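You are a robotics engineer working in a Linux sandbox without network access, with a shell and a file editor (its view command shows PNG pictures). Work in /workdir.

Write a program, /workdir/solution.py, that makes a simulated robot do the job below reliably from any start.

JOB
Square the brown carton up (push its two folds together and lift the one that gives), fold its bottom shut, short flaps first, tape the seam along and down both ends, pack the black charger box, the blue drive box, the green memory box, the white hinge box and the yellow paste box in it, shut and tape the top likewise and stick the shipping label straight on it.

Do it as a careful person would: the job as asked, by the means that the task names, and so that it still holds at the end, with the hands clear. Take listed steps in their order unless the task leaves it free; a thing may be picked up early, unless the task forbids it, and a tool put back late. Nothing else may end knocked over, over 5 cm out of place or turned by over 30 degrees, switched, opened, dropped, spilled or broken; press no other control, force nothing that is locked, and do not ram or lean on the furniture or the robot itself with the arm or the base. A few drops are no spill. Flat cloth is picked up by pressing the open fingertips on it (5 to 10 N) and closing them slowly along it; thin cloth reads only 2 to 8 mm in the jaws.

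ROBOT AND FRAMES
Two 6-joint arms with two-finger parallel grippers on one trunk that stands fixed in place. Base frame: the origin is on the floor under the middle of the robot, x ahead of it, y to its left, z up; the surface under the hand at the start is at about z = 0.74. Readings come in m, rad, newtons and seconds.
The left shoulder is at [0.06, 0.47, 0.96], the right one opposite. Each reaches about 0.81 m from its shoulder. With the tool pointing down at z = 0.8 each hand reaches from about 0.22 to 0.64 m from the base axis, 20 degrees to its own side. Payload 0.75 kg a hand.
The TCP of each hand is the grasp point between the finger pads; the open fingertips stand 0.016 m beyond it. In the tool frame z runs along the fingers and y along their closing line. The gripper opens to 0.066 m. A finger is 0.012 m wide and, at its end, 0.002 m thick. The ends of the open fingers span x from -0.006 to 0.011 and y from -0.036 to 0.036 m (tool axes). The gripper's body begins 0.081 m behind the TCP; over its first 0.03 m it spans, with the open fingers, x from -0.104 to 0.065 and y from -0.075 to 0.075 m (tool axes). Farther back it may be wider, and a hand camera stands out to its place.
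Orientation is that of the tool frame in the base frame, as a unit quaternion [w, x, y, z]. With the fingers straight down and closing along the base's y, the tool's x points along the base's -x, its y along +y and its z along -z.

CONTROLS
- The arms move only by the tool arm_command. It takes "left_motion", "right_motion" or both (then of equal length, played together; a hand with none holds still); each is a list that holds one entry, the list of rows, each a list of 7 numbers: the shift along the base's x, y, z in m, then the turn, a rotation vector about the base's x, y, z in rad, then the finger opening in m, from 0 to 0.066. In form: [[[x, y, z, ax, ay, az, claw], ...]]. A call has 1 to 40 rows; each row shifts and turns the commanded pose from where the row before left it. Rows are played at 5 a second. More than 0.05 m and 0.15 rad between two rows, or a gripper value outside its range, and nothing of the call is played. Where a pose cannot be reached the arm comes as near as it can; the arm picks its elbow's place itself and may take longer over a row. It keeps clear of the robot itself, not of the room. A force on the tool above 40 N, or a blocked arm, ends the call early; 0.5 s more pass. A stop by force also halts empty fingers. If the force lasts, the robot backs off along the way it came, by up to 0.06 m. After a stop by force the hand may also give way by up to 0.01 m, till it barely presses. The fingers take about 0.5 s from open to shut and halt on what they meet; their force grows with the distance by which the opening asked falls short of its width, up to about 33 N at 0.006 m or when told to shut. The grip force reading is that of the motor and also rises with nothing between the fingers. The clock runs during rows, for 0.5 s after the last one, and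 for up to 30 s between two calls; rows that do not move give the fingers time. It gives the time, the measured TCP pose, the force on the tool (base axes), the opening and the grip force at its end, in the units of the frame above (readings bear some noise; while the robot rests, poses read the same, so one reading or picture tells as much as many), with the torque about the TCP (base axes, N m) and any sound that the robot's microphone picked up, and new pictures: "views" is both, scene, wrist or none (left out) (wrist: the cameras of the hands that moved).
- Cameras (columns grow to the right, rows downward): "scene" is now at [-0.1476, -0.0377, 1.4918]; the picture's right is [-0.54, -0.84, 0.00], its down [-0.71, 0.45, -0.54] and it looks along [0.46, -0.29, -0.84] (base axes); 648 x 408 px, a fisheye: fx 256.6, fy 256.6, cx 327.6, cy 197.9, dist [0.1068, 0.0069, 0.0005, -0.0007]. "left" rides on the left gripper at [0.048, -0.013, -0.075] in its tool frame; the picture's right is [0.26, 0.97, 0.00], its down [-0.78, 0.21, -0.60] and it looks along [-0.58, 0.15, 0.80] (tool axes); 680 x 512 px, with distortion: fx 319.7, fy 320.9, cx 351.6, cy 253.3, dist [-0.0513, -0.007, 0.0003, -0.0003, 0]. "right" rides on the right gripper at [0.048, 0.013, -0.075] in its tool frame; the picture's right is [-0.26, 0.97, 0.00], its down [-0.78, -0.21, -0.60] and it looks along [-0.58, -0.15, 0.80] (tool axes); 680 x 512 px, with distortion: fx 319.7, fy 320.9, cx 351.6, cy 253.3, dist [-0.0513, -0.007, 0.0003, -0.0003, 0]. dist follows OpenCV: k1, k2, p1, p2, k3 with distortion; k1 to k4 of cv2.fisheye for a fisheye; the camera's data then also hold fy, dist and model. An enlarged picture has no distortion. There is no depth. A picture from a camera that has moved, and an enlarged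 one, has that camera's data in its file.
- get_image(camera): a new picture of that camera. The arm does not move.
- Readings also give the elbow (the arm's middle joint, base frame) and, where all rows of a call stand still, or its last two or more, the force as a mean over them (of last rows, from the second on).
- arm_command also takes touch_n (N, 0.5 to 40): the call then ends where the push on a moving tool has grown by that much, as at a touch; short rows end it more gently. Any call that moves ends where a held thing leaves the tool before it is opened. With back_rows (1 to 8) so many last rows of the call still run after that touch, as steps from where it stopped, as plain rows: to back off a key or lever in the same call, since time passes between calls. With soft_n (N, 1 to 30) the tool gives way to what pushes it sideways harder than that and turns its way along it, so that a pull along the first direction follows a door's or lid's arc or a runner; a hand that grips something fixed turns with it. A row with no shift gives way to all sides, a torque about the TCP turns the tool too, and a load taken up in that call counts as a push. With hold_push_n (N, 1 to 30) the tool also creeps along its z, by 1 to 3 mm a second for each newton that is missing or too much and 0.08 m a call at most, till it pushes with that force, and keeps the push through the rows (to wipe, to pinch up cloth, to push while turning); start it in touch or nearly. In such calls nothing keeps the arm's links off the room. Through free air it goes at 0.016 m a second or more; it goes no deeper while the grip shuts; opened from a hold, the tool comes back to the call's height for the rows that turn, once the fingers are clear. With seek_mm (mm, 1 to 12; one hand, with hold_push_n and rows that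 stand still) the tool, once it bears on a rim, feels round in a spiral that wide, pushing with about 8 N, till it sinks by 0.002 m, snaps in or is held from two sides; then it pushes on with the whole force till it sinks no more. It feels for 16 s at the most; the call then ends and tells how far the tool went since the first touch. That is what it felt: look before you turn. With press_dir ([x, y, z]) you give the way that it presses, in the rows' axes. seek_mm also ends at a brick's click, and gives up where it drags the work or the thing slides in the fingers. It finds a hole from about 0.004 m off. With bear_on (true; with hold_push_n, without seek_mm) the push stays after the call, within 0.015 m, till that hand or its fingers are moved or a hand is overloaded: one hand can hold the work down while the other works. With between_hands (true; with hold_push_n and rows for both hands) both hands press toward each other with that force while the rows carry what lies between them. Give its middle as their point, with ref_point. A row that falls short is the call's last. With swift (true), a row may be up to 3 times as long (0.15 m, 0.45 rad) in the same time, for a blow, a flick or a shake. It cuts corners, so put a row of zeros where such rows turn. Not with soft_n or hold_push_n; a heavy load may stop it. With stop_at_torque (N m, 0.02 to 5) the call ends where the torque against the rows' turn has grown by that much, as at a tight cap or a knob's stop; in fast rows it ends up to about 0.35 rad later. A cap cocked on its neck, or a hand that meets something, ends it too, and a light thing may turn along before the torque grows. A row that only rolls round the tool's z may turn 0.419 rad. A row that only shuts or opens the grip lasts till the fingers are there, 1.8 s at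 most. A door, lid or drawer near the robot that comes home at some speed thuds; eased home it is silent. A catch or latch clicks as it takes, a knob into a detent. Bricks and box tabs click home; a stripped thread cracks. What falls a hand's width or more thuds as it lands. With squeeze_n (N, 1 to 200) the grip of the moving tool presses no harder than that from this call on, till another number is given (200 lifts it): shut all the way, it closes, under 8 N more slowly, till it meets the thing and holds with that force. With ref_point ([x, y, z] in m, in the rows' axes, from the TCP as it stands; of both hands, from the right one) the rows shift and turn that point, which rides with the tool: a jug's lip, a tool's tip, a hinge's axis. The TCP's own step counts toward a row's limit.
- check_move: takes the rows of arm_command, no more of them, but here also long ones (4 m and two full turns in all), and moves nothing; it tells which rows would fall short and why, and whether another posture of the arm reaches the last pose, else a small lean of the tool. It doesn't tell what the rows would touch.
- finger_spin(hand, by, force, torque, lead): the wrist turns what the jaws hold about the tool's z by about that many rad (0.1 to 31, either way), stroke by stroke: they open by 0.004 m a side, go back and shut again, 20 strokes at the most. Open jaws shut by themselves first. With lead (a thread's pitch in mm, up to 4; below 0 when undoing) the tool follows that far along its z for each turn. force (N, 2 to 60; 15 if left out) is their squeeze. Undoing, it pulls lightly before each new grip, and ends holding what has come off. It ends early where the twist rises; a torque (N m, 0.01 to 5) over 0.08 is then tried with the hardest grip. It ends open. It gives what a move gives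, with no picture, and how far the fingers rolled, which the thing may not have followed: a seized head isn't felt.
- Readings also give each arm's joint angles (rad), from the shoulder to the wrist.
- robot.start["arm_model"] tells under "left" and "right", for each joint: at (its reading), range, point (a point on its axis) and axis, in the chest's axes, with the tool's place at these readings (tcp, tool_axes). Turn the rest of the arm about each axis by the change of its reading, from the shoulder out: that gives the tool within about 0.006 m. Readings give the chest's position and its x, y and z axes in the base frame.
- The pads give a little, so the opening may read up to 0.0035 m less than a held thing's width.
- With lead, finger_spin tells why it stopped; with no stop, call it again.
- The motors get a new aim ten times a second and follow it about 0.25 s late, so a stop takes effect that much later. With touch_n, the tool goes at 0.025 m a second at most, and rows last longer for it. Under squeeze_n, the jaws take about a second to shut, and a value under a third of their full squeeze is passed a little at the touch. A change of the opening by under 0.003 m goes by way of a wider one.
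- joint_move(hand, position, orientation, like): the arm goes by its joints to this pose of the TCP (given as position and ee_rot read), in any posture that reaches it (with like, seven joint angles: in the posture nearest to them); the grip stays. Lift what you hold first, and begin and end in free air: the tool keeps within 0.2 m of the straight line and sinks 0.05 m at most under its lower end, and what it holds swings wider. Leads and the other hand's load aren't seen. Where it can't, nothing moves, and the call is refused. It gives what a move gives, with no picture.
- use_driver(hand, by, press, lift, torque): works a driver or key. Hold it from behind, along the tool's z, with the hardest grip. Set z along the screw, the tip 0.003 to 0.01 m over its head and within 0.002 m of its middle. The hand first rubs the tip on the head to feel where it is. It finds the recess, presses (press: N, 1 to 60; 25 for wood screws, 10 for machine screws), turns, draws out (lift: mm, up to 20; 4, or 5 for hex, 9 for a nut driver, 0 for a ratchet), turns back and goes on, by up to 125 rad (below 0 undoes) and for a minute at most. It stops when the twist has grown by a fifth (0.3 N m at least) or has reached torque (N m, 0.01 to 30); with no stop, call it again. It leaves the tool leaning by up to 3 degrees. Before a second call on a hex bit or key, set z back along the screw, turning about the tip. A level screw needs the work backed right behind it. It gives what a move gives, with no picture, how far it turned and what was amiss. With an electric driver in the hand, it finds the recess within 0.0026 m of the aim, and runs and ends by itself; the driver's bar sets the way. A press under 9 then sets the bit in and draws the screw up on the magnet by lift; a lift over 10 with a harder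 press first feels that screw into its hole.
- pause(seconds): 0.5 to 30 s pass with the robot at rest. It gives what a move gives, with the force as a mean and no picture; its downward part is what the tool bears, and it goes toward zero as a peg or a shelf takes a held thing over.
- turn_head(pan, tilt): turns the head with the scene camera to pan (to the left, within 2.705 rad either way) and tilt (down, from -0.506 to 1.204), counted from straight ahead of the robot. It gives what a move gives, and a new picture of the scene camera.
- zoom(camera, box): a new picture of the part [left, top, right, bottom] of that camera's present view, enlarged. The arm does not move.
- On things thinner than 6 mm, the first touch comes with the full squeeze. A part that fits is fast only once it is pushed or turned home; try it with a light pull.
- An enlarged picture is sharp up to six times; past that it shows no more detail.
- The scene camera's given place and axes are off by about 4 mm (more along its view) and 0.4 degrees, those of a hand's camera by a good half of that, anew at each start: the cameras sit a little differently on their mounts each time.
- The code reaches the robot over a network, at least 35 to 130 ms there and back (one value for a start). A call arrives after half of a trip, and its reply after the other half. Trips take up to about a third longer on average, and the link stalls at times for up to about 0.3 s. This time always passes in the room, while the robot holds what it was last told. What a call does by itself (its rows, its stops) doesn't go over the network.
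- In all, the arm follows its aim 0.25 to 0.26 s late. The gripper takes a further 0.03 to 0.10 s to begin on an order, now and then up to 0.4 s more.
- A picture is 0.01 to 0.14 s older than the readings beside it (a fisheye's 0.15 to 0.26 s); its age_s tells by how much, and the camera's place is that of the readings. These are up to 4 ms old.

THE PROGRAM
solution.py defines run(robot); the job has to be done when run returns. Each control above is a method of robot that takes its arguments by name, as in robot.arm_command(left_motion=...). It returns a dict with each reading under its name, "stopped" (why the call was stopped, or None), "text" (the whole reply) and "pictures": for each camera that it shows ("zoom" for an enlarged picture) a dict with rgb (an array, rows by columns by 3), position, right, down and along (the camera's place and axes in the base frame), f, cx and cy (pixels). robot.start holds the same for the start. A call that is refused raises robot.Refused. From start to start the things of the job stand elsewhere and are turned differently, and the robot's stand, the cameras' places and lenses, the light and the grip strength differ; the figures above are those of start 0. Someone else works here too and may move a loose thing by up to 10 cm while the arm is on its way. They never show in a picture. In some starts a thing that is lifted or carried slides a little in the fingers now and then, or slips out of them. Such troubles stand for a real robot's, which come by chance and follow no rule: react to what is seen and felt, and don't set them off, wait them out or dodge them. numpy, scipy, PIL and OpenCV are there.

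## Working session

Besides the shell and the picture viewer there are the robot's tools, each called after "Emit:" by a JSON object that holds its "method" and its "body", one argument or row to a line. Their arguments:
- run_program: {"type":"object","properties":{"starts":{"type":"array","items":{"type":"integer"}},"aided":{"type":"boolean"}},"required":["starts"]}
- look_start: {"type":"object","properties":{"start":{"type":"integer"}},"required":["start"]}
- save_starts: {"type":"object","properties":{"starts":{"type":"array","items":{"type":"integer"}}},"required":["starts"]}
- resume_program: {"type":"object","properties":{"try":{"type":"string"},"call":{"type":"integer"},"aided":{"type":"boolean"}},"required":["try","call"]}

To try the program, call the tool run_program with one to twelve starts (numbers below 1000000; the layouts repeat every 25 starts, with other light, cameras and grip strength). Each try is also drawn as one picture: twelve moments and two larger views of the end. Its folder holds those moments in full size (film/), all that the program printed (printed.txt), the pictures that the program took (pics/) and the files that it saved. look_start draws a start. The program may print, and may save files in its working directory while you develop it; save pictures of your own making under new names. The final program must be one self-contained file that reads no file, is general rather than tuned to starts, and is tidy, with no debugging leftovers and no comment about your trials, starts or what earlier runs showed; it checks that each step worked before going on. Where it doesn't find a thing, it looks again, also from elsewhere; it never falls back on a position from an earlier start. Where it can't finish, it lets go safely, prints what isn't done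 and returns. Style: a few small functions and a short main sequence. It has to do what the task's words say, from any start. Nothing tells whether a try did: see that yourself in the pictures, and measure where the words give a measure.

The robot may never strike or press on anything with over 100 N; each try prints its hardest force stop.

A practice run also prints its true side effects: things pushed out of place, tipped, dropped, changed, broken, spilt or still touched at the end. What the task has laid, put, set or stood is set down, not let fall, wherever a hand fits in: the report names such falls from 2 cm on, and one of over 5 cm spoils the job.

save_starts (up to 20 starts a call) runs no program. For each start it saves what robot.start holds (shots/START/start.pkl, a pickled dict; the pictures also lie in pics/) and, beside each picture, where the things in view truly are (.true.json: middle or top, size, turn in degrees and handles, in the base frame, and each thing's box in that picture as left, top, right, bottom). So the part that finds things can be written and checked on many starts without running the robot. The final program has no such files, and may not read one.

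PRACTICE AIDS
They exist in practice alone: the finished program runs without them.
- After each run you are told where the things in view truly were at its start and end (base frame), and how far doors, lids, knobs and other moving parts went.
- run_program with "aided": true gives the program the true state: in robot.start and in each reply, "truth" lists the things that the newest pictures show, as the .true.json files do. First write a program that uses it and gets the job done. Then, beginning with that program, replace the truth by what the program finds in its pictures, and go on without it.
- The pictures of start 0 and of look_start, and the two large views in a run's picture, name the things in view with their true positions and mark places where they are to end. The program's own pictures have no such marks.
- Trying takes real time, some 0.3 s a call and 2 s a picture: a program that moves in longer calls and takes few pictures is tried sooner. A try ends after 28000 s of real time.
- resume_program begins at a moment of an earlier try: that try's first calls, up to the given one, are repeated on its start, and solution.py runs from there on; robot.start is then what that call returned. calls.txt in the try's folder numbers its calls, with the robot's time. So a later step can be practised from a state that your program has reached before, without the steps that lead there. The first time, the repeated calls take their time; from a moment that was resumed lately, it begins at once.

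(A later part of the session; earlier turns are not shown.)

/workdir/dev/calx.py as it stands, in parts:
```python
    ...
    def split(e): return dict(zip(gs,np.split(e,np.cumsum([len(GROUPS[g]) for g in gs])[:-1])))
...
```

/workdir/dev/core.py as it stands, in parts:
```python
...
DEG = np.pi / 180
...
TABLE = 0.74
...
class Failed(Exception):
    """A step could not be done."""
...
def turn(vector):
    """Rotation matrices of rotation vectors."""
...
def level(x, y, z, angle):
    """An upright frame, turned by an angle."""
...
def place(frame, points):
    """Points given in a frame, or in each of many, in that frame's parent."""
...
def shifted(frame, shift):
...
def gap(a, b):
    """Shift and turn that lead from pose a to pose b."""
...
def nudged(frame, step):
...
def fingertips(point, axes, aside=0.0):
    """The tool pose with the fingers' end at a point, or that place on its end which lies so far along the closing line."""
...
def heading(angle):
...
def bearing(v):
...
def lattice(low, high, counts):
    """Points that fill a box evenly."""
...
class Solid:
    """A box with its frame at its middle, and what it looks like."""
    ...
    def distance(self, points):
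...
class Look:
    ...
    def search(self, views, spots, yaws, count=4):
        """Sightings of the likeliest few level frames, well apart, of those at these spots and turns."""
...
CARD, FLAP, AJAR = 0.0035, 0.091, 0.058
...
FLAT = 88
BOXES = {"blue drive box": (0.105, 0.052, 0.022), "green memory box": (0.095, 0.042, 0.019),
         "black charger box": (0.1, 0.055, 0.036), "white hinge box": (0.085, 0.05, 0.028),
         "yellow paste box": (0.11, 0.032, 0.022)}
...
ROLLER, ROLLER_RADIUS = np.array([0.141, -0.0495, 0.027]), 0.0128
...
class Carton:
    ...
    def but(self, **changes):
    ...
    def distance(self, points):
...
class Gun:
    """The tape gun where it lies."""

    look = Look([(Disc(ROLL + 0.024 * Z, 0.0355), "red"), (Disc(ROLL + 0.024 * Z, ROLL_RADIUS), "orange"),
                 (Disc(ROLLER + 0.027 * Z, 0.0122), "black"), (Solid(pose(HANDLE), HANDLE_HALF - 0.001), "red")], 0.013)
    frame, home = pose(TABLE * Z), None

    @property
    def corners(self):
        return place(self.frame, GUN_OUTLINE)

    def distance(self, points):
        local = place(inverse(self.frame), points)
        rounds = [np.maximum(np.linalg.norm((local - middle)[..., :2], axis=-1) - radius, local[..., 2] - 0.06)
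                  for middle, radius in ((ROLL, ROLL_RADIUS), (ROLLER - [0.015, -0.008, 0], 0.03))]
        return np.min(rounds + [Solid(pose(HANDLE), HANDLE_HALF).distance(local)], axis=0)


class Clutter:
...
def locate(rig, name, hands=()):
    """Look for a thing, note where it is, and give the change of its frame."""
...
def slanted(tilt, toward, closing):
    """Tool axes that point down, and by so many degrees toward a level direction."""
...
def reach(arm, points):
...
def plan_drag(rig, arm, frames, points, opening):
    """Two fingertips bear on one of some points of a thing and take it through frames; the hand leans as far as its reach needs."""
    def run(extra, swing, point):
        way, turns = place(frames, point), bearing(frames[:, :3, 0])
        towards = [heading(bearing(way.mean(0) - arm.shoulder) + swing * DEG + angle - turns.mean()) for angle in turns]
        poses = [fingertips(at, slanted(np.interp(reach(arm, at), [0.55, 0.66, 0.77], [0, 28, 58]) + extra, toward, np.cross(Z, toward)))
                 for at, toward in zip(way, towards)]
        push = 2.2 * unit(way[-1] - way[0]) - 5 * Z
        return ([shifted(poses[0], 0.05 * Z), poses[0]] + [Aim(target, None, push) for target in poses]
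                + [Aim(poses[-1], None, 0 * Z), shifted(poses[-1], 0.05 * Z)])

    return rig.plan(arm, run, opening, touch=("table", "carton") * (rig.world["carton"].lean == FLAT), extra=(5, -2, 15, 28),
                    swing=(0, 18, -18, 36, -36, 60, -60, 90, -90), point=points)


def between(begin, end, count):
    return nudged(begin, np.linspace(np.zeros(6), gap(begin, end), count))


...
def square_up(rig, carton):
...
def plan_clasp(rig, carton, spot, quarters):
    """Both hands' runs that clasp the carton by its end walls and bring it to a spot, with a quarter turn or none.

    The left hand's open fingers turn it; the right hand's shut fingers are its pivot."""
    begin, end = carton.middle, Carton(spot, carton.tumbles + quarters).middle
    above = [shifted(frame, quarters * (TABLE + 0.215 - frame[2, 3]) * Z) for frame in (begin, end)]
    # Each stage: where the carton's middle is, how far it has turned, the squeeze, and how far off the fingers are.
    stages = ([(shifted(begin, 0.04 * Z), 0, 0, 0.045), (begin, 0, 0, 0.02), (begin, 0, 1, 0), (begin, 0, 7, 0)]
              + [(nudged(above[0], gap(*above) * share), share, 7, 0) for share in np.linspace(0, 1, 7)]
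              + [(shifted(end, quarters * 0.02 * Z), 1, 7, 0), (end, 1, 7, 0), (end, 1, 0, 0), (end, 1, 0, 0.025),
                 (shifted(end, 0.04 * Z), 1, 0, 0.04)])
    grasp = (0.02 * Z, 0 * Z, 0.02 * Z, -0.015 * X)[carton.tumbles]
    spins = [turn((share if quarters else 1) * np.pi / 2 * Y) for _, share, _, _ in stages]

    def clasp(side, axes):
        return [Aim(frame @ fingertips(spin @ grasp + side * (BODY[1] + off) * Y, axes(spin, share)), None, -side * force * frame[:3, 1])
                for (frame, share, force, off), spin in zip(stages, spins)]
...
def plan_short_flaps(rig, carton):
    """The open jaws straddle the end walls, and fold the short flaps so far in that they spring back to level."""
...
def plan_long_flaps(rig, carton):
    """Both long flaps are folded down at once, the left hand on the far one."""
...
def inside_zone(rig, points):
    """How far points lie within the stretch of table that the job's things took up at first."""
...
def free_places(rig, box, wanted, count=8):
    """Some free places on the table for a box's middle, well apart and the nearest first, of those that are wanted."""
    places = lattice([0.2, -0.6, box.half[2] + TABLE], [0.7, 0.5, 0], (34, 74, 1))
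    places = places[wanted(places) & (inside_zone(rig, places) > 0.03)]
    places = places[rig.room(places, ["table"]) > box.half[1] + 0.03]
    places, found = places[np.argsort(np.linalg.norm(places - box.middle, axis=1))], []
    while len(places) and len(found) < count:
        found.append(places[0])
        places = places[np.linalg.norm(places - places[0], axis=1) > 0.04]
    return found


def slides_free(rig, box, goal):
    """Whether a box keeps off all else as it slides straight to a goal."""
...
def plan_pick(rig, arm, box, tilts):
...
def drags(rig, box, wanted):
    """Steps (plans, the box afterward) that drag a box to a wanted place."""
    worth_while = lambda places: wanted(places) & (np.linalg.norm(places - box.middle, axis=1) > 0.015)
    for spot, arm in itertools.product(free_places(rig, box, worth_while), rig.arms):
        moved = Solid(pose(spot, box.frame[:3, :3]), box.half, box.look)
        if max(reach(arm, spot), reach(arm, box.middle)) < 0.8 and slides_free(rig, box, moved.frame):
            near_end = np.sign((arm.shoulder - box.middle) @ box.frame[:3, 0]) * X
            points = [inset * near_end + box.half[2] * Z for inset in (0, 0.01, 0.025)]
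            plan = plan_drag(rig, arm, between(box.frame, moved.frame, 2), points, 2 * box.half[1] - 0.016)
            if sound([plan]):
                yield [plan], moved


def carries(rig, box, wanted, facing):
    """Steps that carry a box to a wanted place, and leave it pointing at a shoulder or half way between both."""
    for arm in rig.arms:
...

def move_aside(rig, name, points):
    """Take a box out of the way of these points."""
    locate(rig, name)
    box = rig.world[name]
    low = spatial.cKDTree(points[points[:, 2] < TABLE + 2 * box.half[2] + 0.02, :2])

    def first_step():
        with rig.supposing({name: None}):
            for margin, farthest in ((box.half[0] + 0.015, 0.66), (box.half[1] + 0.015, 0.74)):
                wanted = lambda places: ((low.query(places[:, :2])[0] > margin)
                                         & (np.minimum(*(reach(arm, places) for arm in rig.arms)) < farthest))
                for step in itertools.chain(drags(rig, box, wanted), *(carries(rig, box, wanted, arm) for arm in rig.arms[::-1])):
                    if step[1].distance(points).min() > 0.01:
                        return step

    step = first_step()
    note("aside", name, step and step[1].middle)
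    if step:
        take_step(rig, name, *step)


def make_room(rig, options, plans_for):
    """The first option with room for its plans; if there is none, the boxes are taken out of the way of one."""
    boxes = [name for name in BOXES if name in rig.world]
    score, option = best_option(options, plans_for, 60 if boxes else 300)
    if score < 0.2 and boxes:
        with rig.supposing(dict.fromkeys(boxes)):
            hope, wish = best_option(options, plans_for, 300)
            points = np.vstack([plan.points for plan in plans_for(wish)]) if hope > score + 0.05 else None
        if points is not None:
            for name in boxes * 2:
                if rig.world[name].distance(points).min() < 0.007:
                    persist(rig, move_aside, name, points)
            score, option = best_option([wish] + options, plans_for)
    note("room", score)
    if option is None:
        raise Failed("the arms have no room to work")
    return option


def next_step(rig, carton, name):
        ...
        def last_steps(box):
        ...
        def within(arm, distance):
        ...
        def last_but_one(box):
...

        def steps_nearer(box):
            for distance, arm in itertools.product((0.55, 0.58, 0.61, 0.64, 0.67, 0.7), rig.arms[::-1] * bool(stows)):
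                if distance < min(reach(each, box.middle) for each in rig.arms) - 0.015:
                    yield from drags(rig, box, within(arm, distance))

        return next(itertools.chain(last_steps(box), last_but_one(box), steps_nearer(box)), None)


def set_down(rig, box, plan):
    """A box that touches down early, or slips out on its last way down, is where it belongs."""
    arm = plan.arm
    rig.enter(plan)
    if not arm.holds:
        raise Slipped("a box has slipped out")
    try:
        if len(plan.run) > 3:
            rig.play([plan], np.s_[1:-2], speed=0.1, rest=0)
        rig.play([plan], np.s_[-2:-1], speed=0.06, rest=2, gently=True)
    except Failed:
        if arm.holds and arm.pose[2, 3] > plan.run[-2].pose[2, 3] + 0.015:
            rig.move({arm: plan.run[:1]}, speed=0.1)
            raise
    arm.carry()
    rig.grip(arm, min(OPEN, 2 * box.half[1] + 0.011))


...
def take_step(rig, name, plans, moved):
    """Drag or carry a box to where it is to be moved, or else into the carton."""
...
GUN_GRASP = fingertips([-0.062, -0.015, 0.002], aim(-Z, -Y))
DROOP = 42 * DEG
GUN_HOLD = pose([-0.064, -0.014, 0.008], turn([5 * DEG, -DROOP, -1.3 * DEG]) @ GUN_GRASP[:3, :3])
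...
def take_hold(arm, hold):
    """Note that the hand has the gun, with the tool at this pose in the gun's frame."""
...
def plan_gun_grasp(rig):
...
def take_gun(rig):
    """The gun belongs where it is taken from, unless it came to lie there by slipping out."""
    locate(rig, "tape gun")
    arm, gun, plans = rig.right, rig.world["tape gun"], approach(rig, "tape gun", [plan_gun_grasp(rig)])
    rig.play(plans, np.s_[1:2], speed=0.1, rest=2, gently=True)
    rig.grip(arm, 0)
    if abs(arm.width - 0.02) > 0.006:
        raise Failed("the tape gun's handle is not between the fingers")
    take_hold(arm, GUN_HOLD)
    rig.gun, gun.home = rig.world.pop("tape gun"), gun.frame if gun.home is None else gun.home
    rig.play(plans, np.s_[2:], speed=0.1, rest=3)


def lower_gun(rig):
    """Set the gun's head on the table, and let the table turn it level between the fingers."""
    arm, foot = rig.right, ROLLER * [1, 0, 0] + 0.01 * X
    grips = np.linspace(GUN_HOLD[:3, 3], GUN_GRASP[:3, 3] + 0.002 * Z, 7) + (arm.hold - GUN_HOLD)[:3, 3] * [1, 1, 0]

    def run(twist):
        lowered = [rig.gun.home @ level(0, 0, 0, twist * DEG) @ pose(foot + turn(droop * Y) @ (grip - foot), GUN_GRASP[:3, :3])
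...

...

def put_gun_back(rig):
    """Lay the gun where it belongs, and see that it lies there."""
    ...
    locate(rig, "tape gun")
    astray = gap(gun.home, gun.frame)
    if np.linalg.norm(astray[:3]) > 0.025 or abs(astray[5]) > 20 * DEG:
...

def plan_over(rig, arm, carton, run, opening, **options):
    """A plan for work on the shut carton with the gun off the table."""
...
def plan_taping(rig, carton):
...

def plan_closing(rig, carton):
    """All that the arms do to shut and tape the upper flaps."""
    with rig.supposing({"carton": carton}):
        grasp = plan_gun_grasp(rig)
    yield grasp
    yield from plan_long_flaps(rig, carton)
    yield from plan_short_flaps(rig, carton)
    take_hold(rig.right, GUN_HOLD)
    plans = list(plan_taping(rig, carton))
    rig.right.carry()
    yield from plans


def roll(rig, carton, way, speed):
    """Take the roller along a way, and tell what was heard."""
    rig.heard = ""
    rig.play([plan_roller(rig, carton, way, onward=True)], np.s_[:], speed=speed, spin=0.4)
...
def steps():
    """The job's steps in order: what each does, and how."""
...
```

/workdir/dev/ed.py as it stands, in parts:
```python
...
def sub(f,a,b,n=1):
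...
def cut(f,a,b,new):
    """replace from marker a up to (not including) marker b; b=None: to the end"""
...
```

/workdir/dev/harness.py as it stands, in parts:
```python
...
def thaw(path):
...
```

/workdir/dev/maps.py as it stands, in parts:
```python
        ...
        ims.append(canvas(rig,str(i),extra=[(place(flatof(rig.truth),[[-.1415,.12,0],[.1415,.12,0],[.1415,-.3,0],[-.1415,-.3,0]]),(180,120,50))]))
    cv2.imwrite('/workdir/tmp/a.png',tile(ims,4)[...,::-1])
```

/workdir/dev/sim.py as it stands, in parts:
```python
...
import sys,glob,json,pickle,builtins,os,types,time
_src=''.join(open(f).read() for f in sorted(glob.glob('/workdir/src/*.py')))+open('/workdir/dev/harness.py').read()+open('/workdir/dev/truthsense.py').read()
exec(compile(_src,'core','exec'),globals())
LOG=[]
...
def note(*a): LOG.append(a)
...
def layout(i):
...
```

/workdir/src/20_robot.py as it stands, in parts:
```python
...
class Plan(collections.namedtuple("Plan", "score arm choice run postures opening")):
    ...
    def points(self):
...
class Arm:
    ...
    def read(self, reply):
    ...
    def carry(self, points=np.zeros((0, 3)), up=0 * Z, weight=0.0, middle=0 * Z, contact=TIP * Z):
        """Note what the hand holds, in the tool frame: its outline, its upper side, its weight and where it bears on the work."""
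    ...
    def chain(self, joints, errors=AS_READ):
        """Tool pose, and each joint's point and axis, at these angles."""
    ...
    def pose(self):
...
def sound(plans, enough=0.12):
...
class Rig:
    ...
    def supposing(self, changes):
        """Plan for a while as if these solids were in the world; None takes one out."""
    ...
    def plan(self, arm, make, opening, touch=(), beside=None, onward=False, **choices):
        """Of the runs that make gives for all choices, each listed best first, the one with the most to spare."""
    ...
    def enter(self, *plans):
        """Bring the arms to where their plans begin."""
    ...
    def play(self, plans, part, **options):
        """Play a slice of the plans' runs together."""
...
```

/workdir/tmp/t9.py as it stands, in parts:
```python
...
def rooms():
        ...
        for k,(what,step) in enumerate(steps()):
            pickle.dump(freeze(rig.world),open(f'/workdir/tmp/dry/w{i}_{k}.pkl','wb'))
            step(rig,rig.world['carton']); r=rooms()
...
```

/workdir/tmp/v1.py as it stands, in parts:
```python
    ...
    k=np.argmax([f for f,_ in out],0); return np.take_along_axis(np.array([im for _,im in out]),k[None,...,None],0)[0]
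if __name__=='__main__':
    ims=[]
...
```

```bash
cd /workdir; cat /tmp/bash_jobs.1000/2452d542eea7/stdout /tmp/bash_jobs.1000/2452d542eea7/stderr | tail -32
```

```text
44:        note('STEP',k,what); rig.step=k
45:        persist(rig,lambda rig:step(rig,rig.world['carton']))
46:        c=rig.world['carton']; snap(rig,'step%02d'%k,c.corners); rig.step=k+1; checkpoint(rig)
50:        note(traceback.format_exc()); print('ERR step',getattr(_RIG,'step',-1),'call',getattr(_RIG,'calls',0),str(e)[:100],[f.name for f in traceback.extract_tb(e.__traceback__)][-4:])
0 0:0.26 1:0.52 5:bla dL 0.38 6:0.35 7:dL sR 9:dR sR 11:sR 12:dR sR 13:dR sR 14:0.67 79s robot 871s
1 0:blu cR bla dL 0.38 1:0.58 5:0.32 6:0.34 7:sR 9:dR sR 11:sR 12:sR 13:dR sR 14:0.66 84s robot 854s
2 0:0.42 1:0.48 5:0.29 6:0.35 7:dL sR 9:dL sR 11:dL sR 12:dR sR 13:sR 14:0.63 75s robot 852s
3 0:0.41 1:0.46 5:0.41 6:0.35 7:dL sR 9:dR sR 11:sR 12:sR 13:sR 14:0.66 72s robot 817s
4 0:0.30 1:0.34 5:0.28 6:0.35 7:sR 9:dR sR 11:sR 12:dR sR 13:dR sR 14:0.67 68s robot 839s
5 0:blu cL whi cR yel cR 0.26 0.27 1:0.65 5:0.28 6:0.35 7:dL sR 9:dL sR 11:dL sR 12:sR 13:sR 14:0.40 105s robot 922s
6 0:0.50 1:0.46 5:0.38 6:0.35 7:dL sR 9:dL cL sR 11:dL sR 12:dR sR 13:dR sR 14:0.25 137s robot 892s
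7 0:0.38 1:0.48 5:0.41 6:0.35 7:dL sR 9:dL sR 11:dL sR 12:dR sR 13:dR sR 14:0.44 69s robot 880s
8 0:0.11 1:0.31 5:blu! bla cL blu! 0.02 6:0.22 7:dL sR 9:dR sR 11:cL sR 12:sR 13:sR 14:0.31 173s robot 885s
9 0:0.41 1:0.40 5:0.32 6:0.33 7:dL sR 9:dR sR 11:sR 12:dR sR 13:sR 14:0.67 56s robot 838s
10 0:bla dL 0.37 0.37 1:0.65 5:0.41 6:0.35 7:dL sR 9:dR sR 11:dL sR 12:dR sR 13:dR sR 14:0.67 81s robot 910s
11 0:0.25 1:0.48 5:0.29 6:0.30 7:dL sR 9:dL sR 11:dL sR 12:dR sR 13:sR 14: 0.00 FAIL the arms have no room to work 86s robot 575s
12 0:0.63 1:0.26 4:ROWenter ROWenter ROWenter ROWlower_gun ROWlower_gun ROWlower_gun ROWlower_gun ROWlower_gun ROWlower_gun ROWlower_gun ROWlower_gun 5:0.33 6:0.28 7:cL sR 9:dR sR 11:dL sR 12:dL sR 13:sR 14:0.29 103s robot 891s
13 0:bla cL 0.62 1:0.62 5:0.29 6:0.35 7:dL sR 9:dL sR 11:dL sR 12:sR 13:sR 14:0.38 106s robot 863s
14 0:0.28 1:0.18 5:0.29 6:0.35 7:dL sR 9:dL cL sR 11:dL sR 12:dL sR 13:sR 14: 0.00 FAIL the arms have no room to work 188s robot 607s
15 0:0.33 1:0.65 5:0.41 6:0.35 7:dL sR 9:dR sR 11:sR 12:dR sR 13:sR 14:0.66 68s robot 839s
16 0:0.40 1:0.48 5:0.41 6:0.35 7:sR 9:dR sR 11:sR 12:sR 13:sR 14:0.66 62s robot 793s
17 0:bla dL 0.37 1:0.55 5:0.29 6:0.35 7:dL sR 9:dL sR 11:dL sR 12:dR sR 13:dR sR 14:0.20 198s robot 896s
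18 0:0.37 1:0.65 5:0.29 6:0.35 7:dL sR 9:dL sR 11:dL sR 12:dR sR 13:sR 14:0.63 72s robot 858s
20 0:0.35 1:0.43 5:0.41 6:0.35 7:dL sR 9:dL sR 11:dL sR 12:dR sR 13:sR 14:0.66 65s robot 863s
21 0:0.27 1:0.25 5:0.41 6:0.35 7:dL sR 9:dR sR 11:dL sR 12:sR 13:sR 14:0.63 56s robot 835s
22 0:0.27 1:0.43 5:0.41 6:0.35 7:dL sR 9:dR sR 11:dL sR 12:  FAIL the white hinge box cannot be got hold of 41s robot 508s
23 0:0.38 1:0.43 5:0.29 6:0.35 7:dL sR 9: dL FAIL the green memory box cannot be got hold of 73s robot 414s
24 0:whi dR yel dR 0.11 0.25 ROWraise_fold ROWraise_fold ROWraise_fold ROWraise_fold ROWsquare_up ROWsquare_up 1:0.31 5:0.18 6:0.33 7:dL sR 9:dR sR 11:dL sR 12:sR 13:sR 14:0.66 146s robot 896s

real	19m41.098s
user	36m1.551s
sys	0m3.323s
```

```bash
cd /workdir
cat > tmp/d1.py <<'E'
import sys; sys.path.insert(0,'/workdir/dev')
import sim
from sim import *
def load(i,k):
    rig=layout(i); rig.world=thaw(f'/workdir/tmp/dry/w{i}_{k}.pkl'); return rig
def picture(rig,label='',S=330):
    g=lattice([.15,-.8,.755],[.85,.65,.755],(int(.7*S),int(1.45*S),1)); im=np.full((int(.7*S),int(1.45*S),3),235,np.uint8)
    C={'carton':(170,120,70),'blue':(40,60,220),'green':(30,160,50),'black':(0,0,0),'white':(255,255,255),'yellow':(230,210,0),'tape':(220,30,30),'label':(120,120,120),'clutter':(190,190,210),'wall':(150,200,220),'trunk':(90,90,90)}
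    for n,s in rig.world.items():
        if n.split()[0] in C: im[(s.distance(g)<=0.001).reshape(im.shape[:2])]=C[n.split()[0]]
    for a in rig.arms: im[(np.abs(reach(a,g)-.6)<.002).reshape(im.shape[:2])]=(200,0,200)
    im[(np.abs(inside_zone(rig,g))<.002).reshape(im.shape[:2])]=(0,150,150)
    im=im[::-1,::-1].copy(); cv2.putText(im,label,(3,14),0,.5,(0,0,0),1); return im
def tally():
    c=collections.Counter((a[1].split('.')[0].replace('plan_',''),a[2][0],a[5].split('@')[0]) for a in LOG if a[0]=='plan' and a[3]<.15); LOG.clear(); return c.most_common(7)
def sheet(ims,cols=2):
    ims=ims+[0*ims[0]]*(-len(ims)%cols); cv2.imwrite('/workdir/tmp/a.png',np.vstack([np.hstack(ims[k:k+cols]) for k in range(0,len(ims),cols)])[...,::-1])
if __name__=='__main__':
    sheet([picture(load(*map(int,a.split('_'))),a) for a in sys.argv[1:]])
E
python3 tmp/d1.py 11_14 14_14 22_12 23_9 8_5 8_0 12_4 24_0
```

```text
(no output)
```

View /workdir/tmp/a.png

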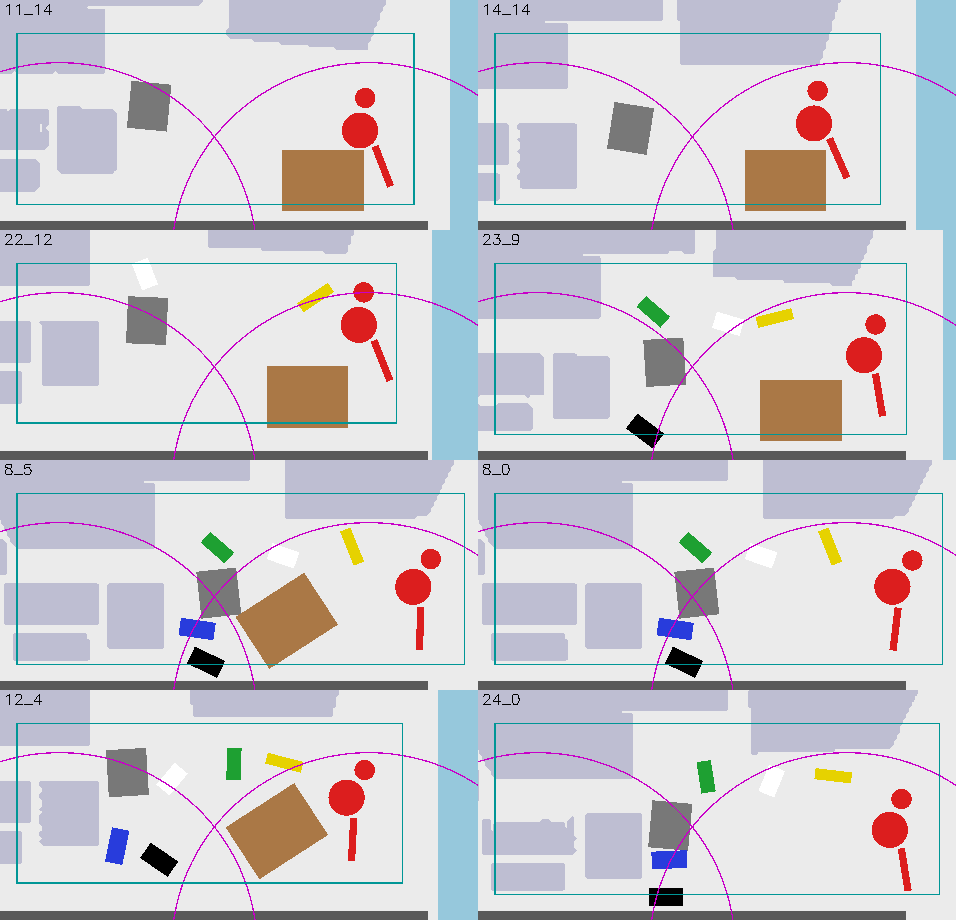

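```bash
cd /workdir; cat > tmp/d2.py <<'E'
from d1 import *
for i in STARTS:
    rig=layout(i); g=rig.world['tape gun']; rig.world={k:v for k,v in rig.world.items() if k not in BOXES and k!='carton'}
    p=plan_gun_grasp(rig); a=LOG[-1]; s='%d gun %s %.0f grasp %.2f %s %s q%s'%(i,g.frame[:2,3].round(2),bearing(g.frame[:3,0])/DEG,p.score,p.choice['twist'],a[5],p.postures[1].round(1))
    rig.gun=rig.world.pop('tape gun'); g.home=g.frame; take_hold(rig.right,GUN_HOLD); LOG.clear()
    rig.enter=lambda *p:0; rig.play=lambda *p,**k:0; lower_gun(rig); a=[a for a in LOG if a[0]=='plan'][-1]
    print(s,'put %.2f %s %s'%(a[3],a[4]['twist'],a[5]))
E
cd tmp; python3 d2.py
```

```text
0 gun [ 0.51 -0.6 ] 17 grasp 0.91 0 body/tape @30% q[-0.4  0.5  1.8  0.   0.9  2.5] put 0.90 0 q6@0%
1 gun [ 0.4  -0.72] 11 grasp 0.58 8 body/wall@20% q[-0.8  0.4  1.9  0.   0.9  2.3] put 0.77 -10 body/wall@89%
2 gun [ 0.4  -0.52] 10 grasp 0.90 0 body/tape @30% q[-0.2  0.1  2.3  0.   0.7  2.7] put 0.90 0 q6@0%
3 gun [ 0.4  -0.62] 10 grasp 0.91 0 body/tape @30% q[-0.5  0.2  2.1  0.   0.8  2.4] put 0.91 0 sing@89%
4 gun [ 0.54 -0.64] 9 grasp 0.90 0 body/tape @30% q[-0.4  0.6  1.5  0.   1.   2.5] put 0.90 0 q6@0%
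5 gun [ 0.45 -0.47] 8 grasp 0.76 -8 q6@0% q[-0.1  0.2  2.2  0.   0.8  2.8] put 0.79 10 q6@0%
6 gun [ 0.47 -0.45] 6 grasp 0.49 -8 q6@0% q[-0.   0.3  2.1  0.   0.8  2.9] put 0.73 15 q6@0%
7 gun [ 0.5  -0.47] 11 grasp 0.79 -4 q6@0% q[-0.1  0.3  1.9  0.   0.9  2.8] put 0.79 10 q6@0%
8 gun [ 0.42 -0.61] -7 grasp 0.90 0 q6@0% q[-0.5  0.2  2.1  0.   0.8  2.8] put 0.86 5 q6@0%
9 gun [ 0.45 -0.62] 10 grasp 0.40 8 body/wall@20% q[-0.5  0.3  2.   0.   0.8  2.6] put 0.74 -10 body/wall@89%
10 gun [ 0.53 -0.55] 13 grasp 0.90 0 body/tape @30% q[-0.3  0.5  1.7  0.   0.9  2.7] put 0.90 0 q6@0%
11 gun [ 0.42 -0.47] 16 grasp 0.90 0 q6@0% q[-0.1  0.2  2.3  0.   0.7  2.8] put 0.86 5 q6@0%
12 gun [ 0.48 -0.41] -3 grasp 0.76 8 q6@0% q[ 0.1  0.3  2.   0.   0.8 -2.8] put 0.76 -10 q6@0%
13 gun [ 0.44 -0.48] 7 grasp 0.76 -8 q6@0% q[-0.1  0.2  2.2  0.   0.8  2.8] put 0.79 10 q6@0%
14 gun [ 0.44 -0.39] 9 grasp 0.19 8 q6@0% q[ 0.2  0.2  2.2  0.   0.8 -3. ] put 0.53 -15 q6@0%
15 gun [ 0.43 -0.63] 14 grasp 0.91 0 body/tape @30% q[-0.6  0.3  2.   0.   0.8  2.4] put 0.91 0 sing@89%
16 gun [ 0.37 -0.63] 15 grasp 0.92 0 body/tape @30% q[-0.7  0.2  2.2  0.   0.7  2.2] put 0.91 0 body/trunk@89%
17 gun [ 0.42 -0.47] 3 grasp 0.55 -8 q6@70% q[-0.1  0.1  2.3  0.   0.7  2.9] put 0.73 15 q6@0%
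18 gun [ 0.41 -0.52] 10 grasp 0.90 0 body/tape @30% q[-0.3  0.1  2.3  0.   0.7  2.7] put 0.90 0 q6@0%
20 gun [ 0.5  -0.47] 10 grasp 0.77 -4 q6@0% q[-0.1  0.3  2.   0.   0.8  2.8] put 0.79 10 q6@0%
21 gun [ 0.5 -0.5] 14 grasp 0.90 0 q6@0% q[-0.2  0.4  1.9  0.   0.9  2.7] put 0.90 0 q6@0%
22 gun [ 0.53 -0.46] 7 grasp 0.62 -8 q6@0% q[-0.   0.4  1.8  0.   0.9  2.9] put 0.73 15 q6@0%
23 gun [ 0.43 -0.54] -0 grasp 0.76 -4 q6@0% q[-0.3  0.2  2.2  0.   0.8  2.8] put 0.79 10 q6@0%
24 gun [ 0.39 -0.62] 9 grasp 0.91 0 body/tape @30% q[-0.6  0.2  2.2  0.   0.7  2.4] put 0.91 0 sing@89%
```

```bash
cd /workdir/tmp; cat > d3.py <<'E'
from d1 import *
for a in sys.argv[1:]:
    i,k=map(int,a.split('_')); rig=load(i,k); t=time.time()
    rig.enter=lambda *p:(_ for _ in ()).throw(Failed('entered'))
    try: steps()[k][1](rig,rig.world['carton'])
    except Failed as e: print(a,e,[x[1:] for x in LOG if x[0]=='room'],'%.0fs'%(time.time()-t),tally(),flush=True)
E
python3 d3.py 11_14 22_12 & python3 d3.py 14_14 23_9; wait
```

```text
11_14 the arms have no room to work [(0,)] 42s [(('sweep', '-', 'tape '), 196), (('roller', 'r', 'reach'), 9), (('clasp', 'l', 'body/trunk'), 3), (('clasp', 'l', 'sing'), 1)]
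22_12 the white hinge box cannot be got hold of [] 1s [(('inside', 'l', 'reach'), 1), (('pick', 'l', 'reach'), 1), (('pick', 'l', 'body/label'), 1)]
14_14 the arms have no room to work [(0,)] 47s [(('sweep', '-', 'tape '), 190), (('roller', 'r', 'reach'), 10), (('clasp', 'l', 'body/trunk'), 3), (('clasp', 'l', 'sing'), 1)]
23_9 entered [] 1s [(('pick', 'l', 'reach'), 2), (('inside', 'l', 'reach'), 1)]
```

```bash
cd /workdir; cat > tmp/e5.py <<'E'
import sys; sys.path.insert(0,'/workdir/dev')
from ed import *
sub('60','''              + [(nudged(above[0], gap(*above) * share), share, 7, 0) for share in np.linspace(0, 1, 7)]''',
'''              + [(nudged(above[0], gap(*above) * share ** ease), share, 7, 0) for share in np.linspace(0, 1, 7)]''')
sub('60','''    # Each stage: where''','''    # On the table it goes sideways first, away from the tape gun.
    ease = 1 if quarters else np.array([2, 0.6, 1, 1, 1, 2])
    # Each stage: where''')
cut('65','        def steps_nearer(box):','def set_down','''        def steps_nearer(box):
            for distance, arm in itertools.product((0.55, 0.58, 0.61, 0.64, 0.67, 0.7), rig.arms[::-1] * bool(stows)):
                if distance < min(reach(each, box.middle) for each in rig.arms) - 0.015:
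                    yield from drags(rig, box, within(arm, distance))

        def steps_aside(box):
            for shortest in (0.02, 0.05, 0.09):
                yield from drags(rig, box, lambda places: np.linalg.norm(places - box.middle, axis=1) > shortest)

        last_but_two = (step for step in itertools.chain(itertools.islice(steps_nearer(box), 8), steps_aside(box))
                        if any(last_but_one(step[1])))
        return next(itertools.chain(last_steps(box), last_but_one(box), last_but_two, steps_nearer(box)), None)


''')
sub('40','''    frame, home = pose(TABLE * Z), None
''','''    frame, home, returned = pose(TABLE * Z), pose(), True

    @property
    def at_home(self):
        astray = gap(self.home, self.frame)
        return np.linalg.norm(astray[:3]) < 0.025 and abs(astray[5]) < 22 * DEG
''')
sub('70','''    rig.gun, gun.home = rig.world.pop("tape gun"), gun.frame if gun.home is None else gun.home
''','''    if gun.returned and not gun.at_home:
        gun.home = gun.frame
    rig.gun, gun.returned = rig.world.pop("tape gun"), False
''')
cut('70','    astray = gap(gun.home','def plan_over','''    gun.returned = gun.at_home
    if not gun.returned:
        raise Failed("the tape gun does not lie where it belongs")


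''')
E
python3 tmp/e5.py; cd tmp; cat > d4.py <<'E'
from d1 import *
sim.WHY=False
exec(open('t9.py').read().split('sim.WHY=False')[1].split('for i in map')[0])
for a in sys.argv[1:]:
    i,k,*n=map(int,a.split('_')); rig=load(i,k); t=time.time(); out=[]
    try:
        for k in range(k,k+(n+[1])[0]): steps()[k][1](rig,rig.world['carton']); out+=['%d:%s'%(k,rooms())]
    except Failed as e: out+=[rooms(),'FAIL',str(e)]
    print(a,*out,'%.0fs'%(time.time()-t),flush=True)
E
python3 d4.py 11_14 22_12 6_14 12_14 & python3 d4.py 14_14 23_9 17_14 8_14; wait
```

```text
11_14 14:0.41 5s
22_12  FAIL the white hinge box cannot be got hold of 4s
6_14 14:0.52 13s
14_14 14:0.38 38s
23_9 9:dL cL sR 5s
17_14 14:0.63 6s
12_14 14:0.24 30s
8_14 14:0.31 5s
```

```bash
cd /workdir/tmp; cat > d5.py <<'E'
from d1 import *
rig=load(22,12); name='white hinge box'; box=rig.world.pop(name); L=rig.left
print(box.middle,bearing(box.frame[:3,0])/DEG,reach(L,box.middle),rig.zone,{k:round(float(s.distance(box.corners).min()),3) for k,s in rig.world.items()})
for t in (20,30,40,50): p=plan_pick(rig,L,box,(t,)); print(t,round(p.score,2),LOG[-1][5])
for sh in (.02,.05,.09):
  for spot in free_places(rig,box,lambda p:np.linalg.norm(p-box.middle,axis=1)>sh):
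    m=Solid(pose(spot,box.frame[:3,:3]),box.half); ok=slides_free(rig,box,m.frame); s=''
    if ok:
        p=plan_drag(rig,L,between(box.frame,m.frame,2),[box.half[2]*Z],.034); s='%.2f %s'%(p.score,LOG[-1][5])
    print(sh,(spot-box.middle)[:2].round(3),ok,s)
E
python3 d5.py
```

```text
[0.717 0.211 0.754] 20.89745619562143 0.7058942076474062 [[ 0.262 -0.553]
 [ 0.75   0.6  ]] {'table': 0.0, 'trunk': 0.493, 'mast': 0.804, 'carton': 0.417, 'label feeder': 0.022, 'yellow paste box': 0.43, 'clutter': 0.122, 'wall': 0.836, 'tape gun': 0.57}
20 -3.43 reach@0%
30 -1.98 reach@0%
40 -1.37 body/label@40%
50 -1.26 body/label@40%
0.02 [-0.017 -0.027] False 
0.02 [-0.017 -0.073] False 
0.02 [-0.017  0.078] False 
0.02 [-0.047  0.108] False 
0.02 [-0.017 -0.118] True -1.11 body/label@55%
0.02 [-0.092  0.108] False 
0.02 [-0.062 -0.133] False 
0.02 [-0.017 -0.163] True -1.47 body/label@50%
0.05 [-0.017 -0.058] False 
0.05 [-0.017  0.078] False 
0.05 [-0.017 -0.103] True -1.03 body/label@50%
0.05 [-0.047  0.108] False 
0.05 [-0.047 -0.133] False 
0.05 [-0.092  0.108] False 
0.05 [-0.092 -0.133] False 
0.05 [-0.017 -0.163] True -1.47 body/label@50%
0.09 [-0.017  0.093] True -0.05 body/label@20%
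0.09 [-0.017 -0.103] True -1.03 body/label@50%
0.09 [-0.062  0.108] False 
0.09 [-0.047 -0.133] False 
0.09 [-0.092 -0.133] False 
0.09 [-0.017 -0.163] True -1.47 body/label@50%
0.09 [-0.062 -0.178] False 
0.09 [-0.138 -0.133] False 
```

```bash
cd /workdir/tmp; cat > d5.py <<'E'
from d1 import *
rig=load(22,12); name='white hinge box'; box=rig.world.pop(name); L=rig.left
for d in ([0,.06,0],[0,.093,0],[0,.12,0],[-.017,.093,0],[0,-.09,0]):
    m=shifted(box.frame,d); out=[]
    for pts in ([0],[-.015],[.015],[.028]):
        p=plan_drag(rig,L,between(box.frame,m,2),[x*X+box.half[2]*Z for x in pts],.034); out+=['%.2f %s %s %s|'%(p.score,LOG[-1][5],p.choice['extra'],p.choice['swing'])]
    print(d,slides_free(rig,box,m),*out)
for tilt in (30,35,40,45):
  for sw in (30,45,60):
    def run():
        t=heading(bearing(box.middle-L.shoulder)+sw*DEG*s); return [fingertips(box.middle+box.half[2]*Z,slanted(tilt,t,np.cross(Z,t)))]
    o=[]
    for s in (1,-1): p=rig.plan(L,run,.034); o+=['%.2f %s'%(p.score,LOG[-1][5])]
    print(tilt,sw,o)
E
python3 d5.py
```

```text
[0, 0.06, 0] True -0.05 body/label@22% 5 -36| -0.36 end/label@22% -2 -36| -0.19 body/label@22% -2 -18| 0.03 body/label@22% -2 -18|
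[0, 0.093, 0] True -0.05 body/label@20% 5 -36| -0.38 end/label@20% -2 -36| -0.21 body/label@20% -2 -18| 0.02 body/label@10% -2 -18|
[0, 0.12, 0] False -0.05 body/label@18% 5 -36| -0.40 end/label@18% -2 -36| -0.23 body/label@18% 5 -36| -0.05 body/label@9% -2 -18|
[-0.017, 0.093, 0] False -0.05 body/label@20% 5 -36| -0.38 end/label@20% -2 -36| -0.21 body/label@20% -2 -18| 0.03 body/label@20% -2 -18|
[0, -0.09, 0] True -1.15 body/label@50% -2 0| -1.18 body/label@60% -2 0| -1.44 body/label@50% 5 0| -1.15 body/label@40% 5 0|
30 30 ['-0.74 reach@0%', '-0.74 reach@0%']
30 45 ['-1.90 reach@0%', '-1.90 reach@0%']
30 60 ['-3.37 reach@0%', '-3.37 reach@0%']
35 30 ['-0.38 body/label@0%', '-0.27 q2@0%']
35 45 ['-1.33 reach@0%', '-1.33 reach@0%']
35 60 ['-3.03 reach@0%', '-3.03 reach@0%']
40 30 ['-0.74 body/label@0%', '0.05 end/label@0%']
40 45 ['-0.82 reach@0%', '-0.82 reach@0%']
40 60 ['-2.75 reach@0%', '-2.75 reach@0%']
45 30 ['-1.12 body/label@0%', '-0.01 body/label@0%']
45 45 ['-1.11 body/label@0%', '-0.87 q2@0%']
45 60 ['-2.52 reach@0%', '-2.52 reach@0%']
```

```bash
cd /workdir/tmp; cat > d5.py <<'E'
from d1 import *
rig=load(22,12); name='white hinge box'; box=rig.world.pop(name); L=rig.left
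def run(tilt,sw,roll,px,py):
    t=heading(bearing(box.middle-L.shoulder)+sw*DEG); return [fingertips(place(box.frame,[px,py,box.half[2]]),slanted(tilt,t,np.cross(Z,t))@turn(roll*DEG*Z))]
R=[]
for px,py in ((0,0),(.02,0),(0,.012),(.02,.012),(-.015,.012)):
  for roll in (0,15,-15):
    R=[]
    for tilt in (30,33,36,39,42,45):
      for sw in (0,-12,-18,-24,-30,-36,-42):
        p=rig.plan(L,lambda:run(tilt,sw,roll,px,py),.012); R.append((round(p.score,2),tilt,sw,LOG[-1][5]))
    print(px,py,roll,sorted(R)[::-1][:2])
E
python3 d5.py; cd ..; python3 - <<'E'
import cv2
im=cv2.imread('/workdir/shots/22/pics/000_scene.png'); print(im.shape)
import json
for t in json.load(open('/workdir/shots/22/pics/000_scene.true.json'))['things']:
    if 'feeder' in t['name'] or 'white' in t['name'] or 'label' in t['name']: print(t)
E
ls runs/068_start22 | head -20
```

```text
0 0 0 [(0.16, 42, -30, 'body/label@0%'), (0.05, 39, -30, 'q2@0%')]
0 0 15 [(0.05, 36, -24, 'body/label@0%'), (0.05, 33, -18, 'q2@0%')]
0 0 -15 [(0.05, 39, -30, 'body/label@0%'), (0.01, 45, -36, 'q2@0%')]
0.02 0 0 [(0.06, 42, -18, 'body/label@0%'), (-0.01, 45, -18, 'body/label@0%')]
0.02 0 15 [(-0.09, 36, -12, 'q2@0%'), (-0.14, 39, -12, 'body/label@0%')]
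0.02 0 -15 [(0.05, 45, -24, 'body/label@0%'), (-0.04, 42, -24, 'q2@0%')]
0 0.012 0 [(0.2, 39, -30, 'end/label@0%'), (0.16, 42, -30, 'body/label@0%')]
0 0.012 15 [(0.17, 45, -36, 'q2@0%'), (0.17, 33, -18, 'end/label@0%')]
0 0.012 -15 [(0.17, 45, -36, 'q2@0%'), (0.17, 39, -30, 'body/label@0%')]
0.02 0.012 0 [(0.19, 39, -18, 'q2@0%'), (0.16, 42, -18, 'body/label@0%')]
0.02 0.012 15 [(0.05, 36, -12, 'body/label@0%'), (0.03, 45, -30, 'q2@0%')]
0.02 0.012 -15 [(0.25, 45, -24, 'q2@0%'), (0.15, 42, -24, 'q2@0%')]
-0.015 0.012 0 [(-0.01, 45, -42, 'body/label@0%'), (-0.01, 42, -42, 'end/label@0%')]
-0.015 0.012 15 [(0.19, 45, -42, 'q2@0%'), (0.13, 42, -42, 'q2@0%')]
-0.015 0.012 -15 [(-0.05, 30, -12, 'end/label@0%'), (-0.05, 30, -18, 'end/label@0%')]
(408, 648, 3)
{'name': 'white hinge box', 'centre': [0.717, 0.21, 0.754], 'size': [0.085, 0.05, 0.028], 'yaw': -158.0, 'tilt': 0, 'foot_top_z': [0.74, 0.768]}
{'name': 'shipping label', 'centre': [0.564, 0.204, 0.815], 'size': [0.091, 0.12, 0.0], 'yaw': -92.0, 'tilt': 0, 'foot_top_z': [0.815, 0.816], 'box': [322, 210, 348, 237]}
{'name': 'label feeder', 'centre': [0.587, 0.203, 0.777], 'size': [0.12, 0.118, 0.075], 'yaw': -92.0, 'tilt': 0, 'foot_top_z': [0.74, 0.815], 'box': [322, 209, 358, 245]}
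034_calibration.pkl
047_survey.pkl
calls.txt
ck_47.pkl
film
film.png
log.txt
pics
printed.txt
raw.pkl
solution.py
truth.json
```

```bash
cd /workdir; cat > tmp/e6.py <<'E'
import sys; sys.path.insert(0,'/workdir/dev')
from ed import *
cut('60','''    return rig.plan(arm, run, opening, touch=("table", "carton") * (rig''','def between','''    search = functools.partial(rig.plan, arm, run, opening, touch=("table", "carton") * (rig.world["carton"].lean == FLAT), point=points)
    plan = search(extra=(5, -2, 15, 28), swing=(0, 18, -18, 36, -36, 60, -60, 90, -90))
    if -0.3 < plan.score < 0.12:
        return search(extra=plan.choice["extra"] + np.array([0, -3, 3, -6]), swing=plan.choice["swing"] + np.array([0, 6, -6, 12, -12]))
    return plan


''')
sub('65','[0.7, 0.5, 0], (34, 74, 1))','[0.73, 0.5, 0], (36, 74, 1))')
sub('65','''    """Steps (plans, the box afterward) that drag a box to a wanted place."""
''','''    """Steps (plans, the box afterward) that drag a box to a wanted place; the tight ones come last."""
    tight = []
''')
sub('65','''            if sound([plan]):
                yield [plan], moved
''','''            if sound([plan]):
                yield [plan], moved
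            elif sound([plan], 0.05):
                tight.append(([plan], moved))
    yield from tight
''')
E
python3 tmp/e6.py; cd tmp; cat > d6.py <<'E'
from d1 import *
rig=load(12,4); c=rig.world['carton']; c.flaps=CARD; g=rig.world['tape gun']; p=plan_gun_grasp(rig); print(p.score,p.choice,LOG[-1][5],p.postures[1].round(2))
rig.gun=rig.world.pop('tape gun'); g.home=g.frame; take_hold(rig.right,GUN_HOLD); LOG.clear()
rig.enter=lambda *p:0; rig.play=lambda *p,**k:0; lower_gun(rig); print([a[3:] for a in LOG if a[0]=='plan'])
rig=load(8,5); name='blue drive box'; box=rig.world.pop(name); rig.world.pop('black charger box'); LOG.clear()
for a in rig.arms:
    for t in (20,40): p=plan_pick(rig,a,box,(t,)); print(a.name,t,round(p.score,2),LOG[-1][5])
    for d in ([-.05,0,0],[-.08,0,0],[0,.06,0]):
        m=shifted(box.frame,d); p=plan_drag(rig,a,between(box.frame,m,2),[box.half[2]*Z],.036); print(d,slides_free(rig,box,m),'%.2f %s'%(p.score,LOG[-1][5]))
print(free_places(rig,box,lambda p:p[:,0]>0))
E
python3 d4.py 22_12 & python3 d6.py; wait
```

```text
0.26451715325883707 {'twist': 4} body/carto@50% [ 0.14  0.3   2.03  0.    0.82 -2.88]
[(0.036926937582898126, {'twist': 15}, 'q6@0%')]
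left 20 -0.1 end/label@40%
left 40 -0.01 end/label@20%
[-0.05, 0, 0] True 0.72 end/table@56%
[-0.08, 0, 0] True 0.59 end/label@20%
[0, 0.06, 0] False 0.61 end/label@22%
right 20 -0.42 end/label@40%
right 40 -1.29 link/carto@40%
[-0.05, 0, 0] True 0.60 end/table@22%
[-0.08, 0, 0] True 0.55 body/trunk@70%
[0, 0.06, 0] False 0.54 end/table@67%
[array([0.306, 0.048, 0.751]), array([0.336, 0.093, 0.751]), array([0.306, 0.003, 0.751]), array([0.291, 0.093, 0.751]), array([0.261, 0.048, 0.751]), array([0.261, 0.003, 0.751]), array([ 0.291, -0.042,  0.751]), array([0.533, 0.108, 0.751])]
22_12  FAIL the white hinge box cannot be got hold of 10s
```

```bash
cd /workdir; cat > tmp/e7.py <<'E'
import sys; sys.path.insert(0,'/workdir/dev')
from ed import *
cut('65','def move_aside(','def make_room','''def side_steps(rig, box):
    """Drags to anywhere near."""
    for shortest in (0.02, 0.05, 0.09):
        yield from drags(rig, box, lambda places: np.linalg.norm(places - box.middle, axis=1) > shortest)


def move_aside(rig, name, points):
    """Take a box out of the way of these points, or to where that can be done."""
    locate(rig, name)
    box = rig.world[name]
    low = spatial.cKDTree(points[points[:, 2] < TABLE + 2 * box.half[2] + 0.02, :2])

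    def last_steps(box):
        for margin, farthest in ((box.half[0] + 0.015, 0.66), (box.half[1] + 0.015, 0.74)):
            wanted = lambda places: ((low.query(places[:, :2])[0] > margin)
                                     & (np.minimum(*(reach(arm, places) for arm in rig.arms)) < farthest))
            steps = itertools.chain(drags(rig, box, wanted), *(carries(rig, box, wanted, arm) for arm in rig.arms[::-1]))
            yield from (step for step in steps if step[1].distance(points).min() > 0.01)

    with rig.supposing({name: None}):
        last_but_one = (step for step in itertools.islice(side_steps(rig, box), 5) if any(last_steps(step[1])))
        step = next(itertools.chain(last_steps(box), last_but_one), None)
    note("aside", name, step and step[1].middle)
    if step:
        take_step(rig, name, *step)


''')
cut('65','        def steps_aside(box):','        last_but_two','')
sub('65','steps_aside(box))','side_steps(rig, box))')
sub('65','for name in boxes * 2:','for name in boxes * 3:')
cut('70','def lower_gun(','def put_gun_back','''def plan_gun_return(rig, home):
    """The gun's head is set on the table, which turns it level between the fingers."""
    arm, foot = rig.right, ROLLER * [1, 0, 0] + 0.01 * X
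    grips = np.linspace(GUN_HOLD[:3, 3], GUN_GRASP[:3, 3] + 0.002 * Z, 7) + (arm.hold - GUN_HOLD)[:3, 3] * [1, 1, 0]

    def run(twist, aside):
        lowered = [home @ level(0, aside, 0, twist * DEG) @ pose(foot + turn(droop * Y) @ (grip - foot), GUN_GRASP[:3, :3])
                   for droop, grip in zip(np.linspace(DROOP, 0, 7), grips)]
        return [shifted(lowered[0], 0.06 * Z)] + lowered

    arm.carried, outline = arm.carried[:0], arm.carried
    with rig.supposing({"tape gun": None}):
        plan = rig.plan(arm, run, 0.022, touch=("table",), twist=(0, 5, -5, 10, -10, 15, -15), aside=(0, -0.012))
    arm.carried = outline
    return plan


''')
sub('70','''        lower_gun(rig)
''','''        plan = plan_gun_return(rig, gun.home)
        rig.enter(plan)
        with contextlib.suppress(Failed):
            rig.play([plan], np.s_[1:], speed=0.06, rest=2)
''')
cut('70','def plan_closing','def roll(','''def plan_closing(rig, carton):
    """All that the arms do to shut and tape the upper flaps."""
    with rig.supposing({"carton": carton}):
        grasp = plan_gun_grasp(rig)
    yield grasp
    yield from plan_long_flaps(rig, carton)
    yield from plan_short_flaps(rig, carton)
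    take_hold(rig.right, GUN_HOLD)
    plans = list(plan_taping(rig, carton))
    with rig.supposing({"carton": carton.but(flaps=CARD)}):
        plans.append(plan_gun_return(rig, rig.world["tape gun"].frame))
    rig.right.carry()
    yield from plans


''')
E
python3 tmp/e7.py; cd tmp; cat > d5.py <<'E'
from d1 import *
rig=load(22,12); name='white hinge box'; box=rig.world.pop(name); L=rig.left
for p,m in side_steps(rig,box): print((m.middle-box.middle).round(3),'%.2f'%p[0].score,p[0].choice)
print([(round(a[3],2),a[5],a[4]['swing']) for a in LOG if a[0]=='plan'])
E
python3 d4.py 8_5 12_1_4 & python3 d5.py; wait
```

```text
[-0.002  0.078  0.   ] 0.07 {'point': array([0.   , 0.   , 0.014]), 'extra': np.int64(2), 'swing': np.int64(-36)}
[-0.002  0.093  0.   ] 0.06 {'point': array([0.   , 0.   , 0.014]), 'extra': np.int64(2), 'swing': np.int64(-36)}
[(-0.44, 'body/label@50%', -36), (-0.05, 'body/label@25%', -36), (0.04, 'end/label@25%', np.int64(-30)), (-0.87, 'body/label@67%', 0), (-0.05, 'body/label@22%', -36), (0.07, 'end/label@22%', np.int64(-36)), (-1.03, 'body/label@55%', 0), (-0.73, 'body/label@56%', 0), (-0.05, 'body/label@22%', -36), (0.04, 'q2@22%', np.int64(-36)), (-1.06, 'body/label@70%', 0), (-1.49, 'body/label@45%', 0), (-0.05, 'body/label@20%', -36), (0.06, 'end/label@20%', np.int64(-36)), (-1.06, 'body/label@70%', 0), (-1.49, 'body/label@45%', 0)]
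8_5 5:blu! bla cL blu dL blu cR 0.21 54s
12_1_4 1:bla dL 0.25 2: 3: 4: 68s
```

```bash
cd /workdir; cat > tmp/e8.py <<'E'
import sys; sys.path.insert(0,'/workdir/dev')
from ed import *
cut('65','        last_but_two = ','def set_down','''        leading_on = (step for step in itertools.chain(itertools.islice(steps_nearer(box), 8), side_steps(rig, box))
                      if any(last_but_one(step[1])))
        freeing = (step for step in side_steps(rig, box) if any(steps_nearer(step[1])))
        return next(itertools.chain(last_steps(box), last_but_one(box), leading_on, steps_nearer(box), freeing), None)


''')
E
python3 tmp/e8.py; cd tmp; cat > d7.py <<'E'
from d1 import *
sim.WHY=True
exec(open('t9.py').read().split('sim.WHY=False')[1].split('for i in map')[0])
rig=load(24,0); square_up(rig,rig.world['carton'])
for a in LOG:
    if a[0] in('ROW','room','aside'): print(a)
print([a[1:] for a in LOG if a[0]=='plan'][-3:],rig.world['carton'].frame[:2,3])
E
python3 d4.py 22_12 & python3 d7.py; wait
```

```text
22_12 dL ROWdrag ROWdrag ROWdrag ROWdrag ROWdrag ROWdrag ROWdrag ROWdrag ROWdrag dL dL dL dL dL dL dL FAIL the white hinge box cannot be got hold of 48s
('aside', 'white hinge box', array([ 0.594, -0.223,  0.754]))
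('aside', 'yellow paste box', array([ 0.624, -0.495,  0.751]))
('room', 0.20341509399057559)
('room', 0.29749201597117664)
[('sweep', '-', np.float64(0.326406996823964), {}, 'trunk'), ('plan_squaring.<locals>.left_run', 'left', 0.40559083320199163, {'tilt': 30, 'along': 0, 'roll': 1, 'swing': 0}, 'q2@86%'), ('plan_squaring.<locals>.right_run', 'right', 0.9317577194269772, {'tilt': 22, 'along': 0, 'roll': 1, 'swing': 12}, 'body/tape @15%')] [ 0.392 -0.256]
```

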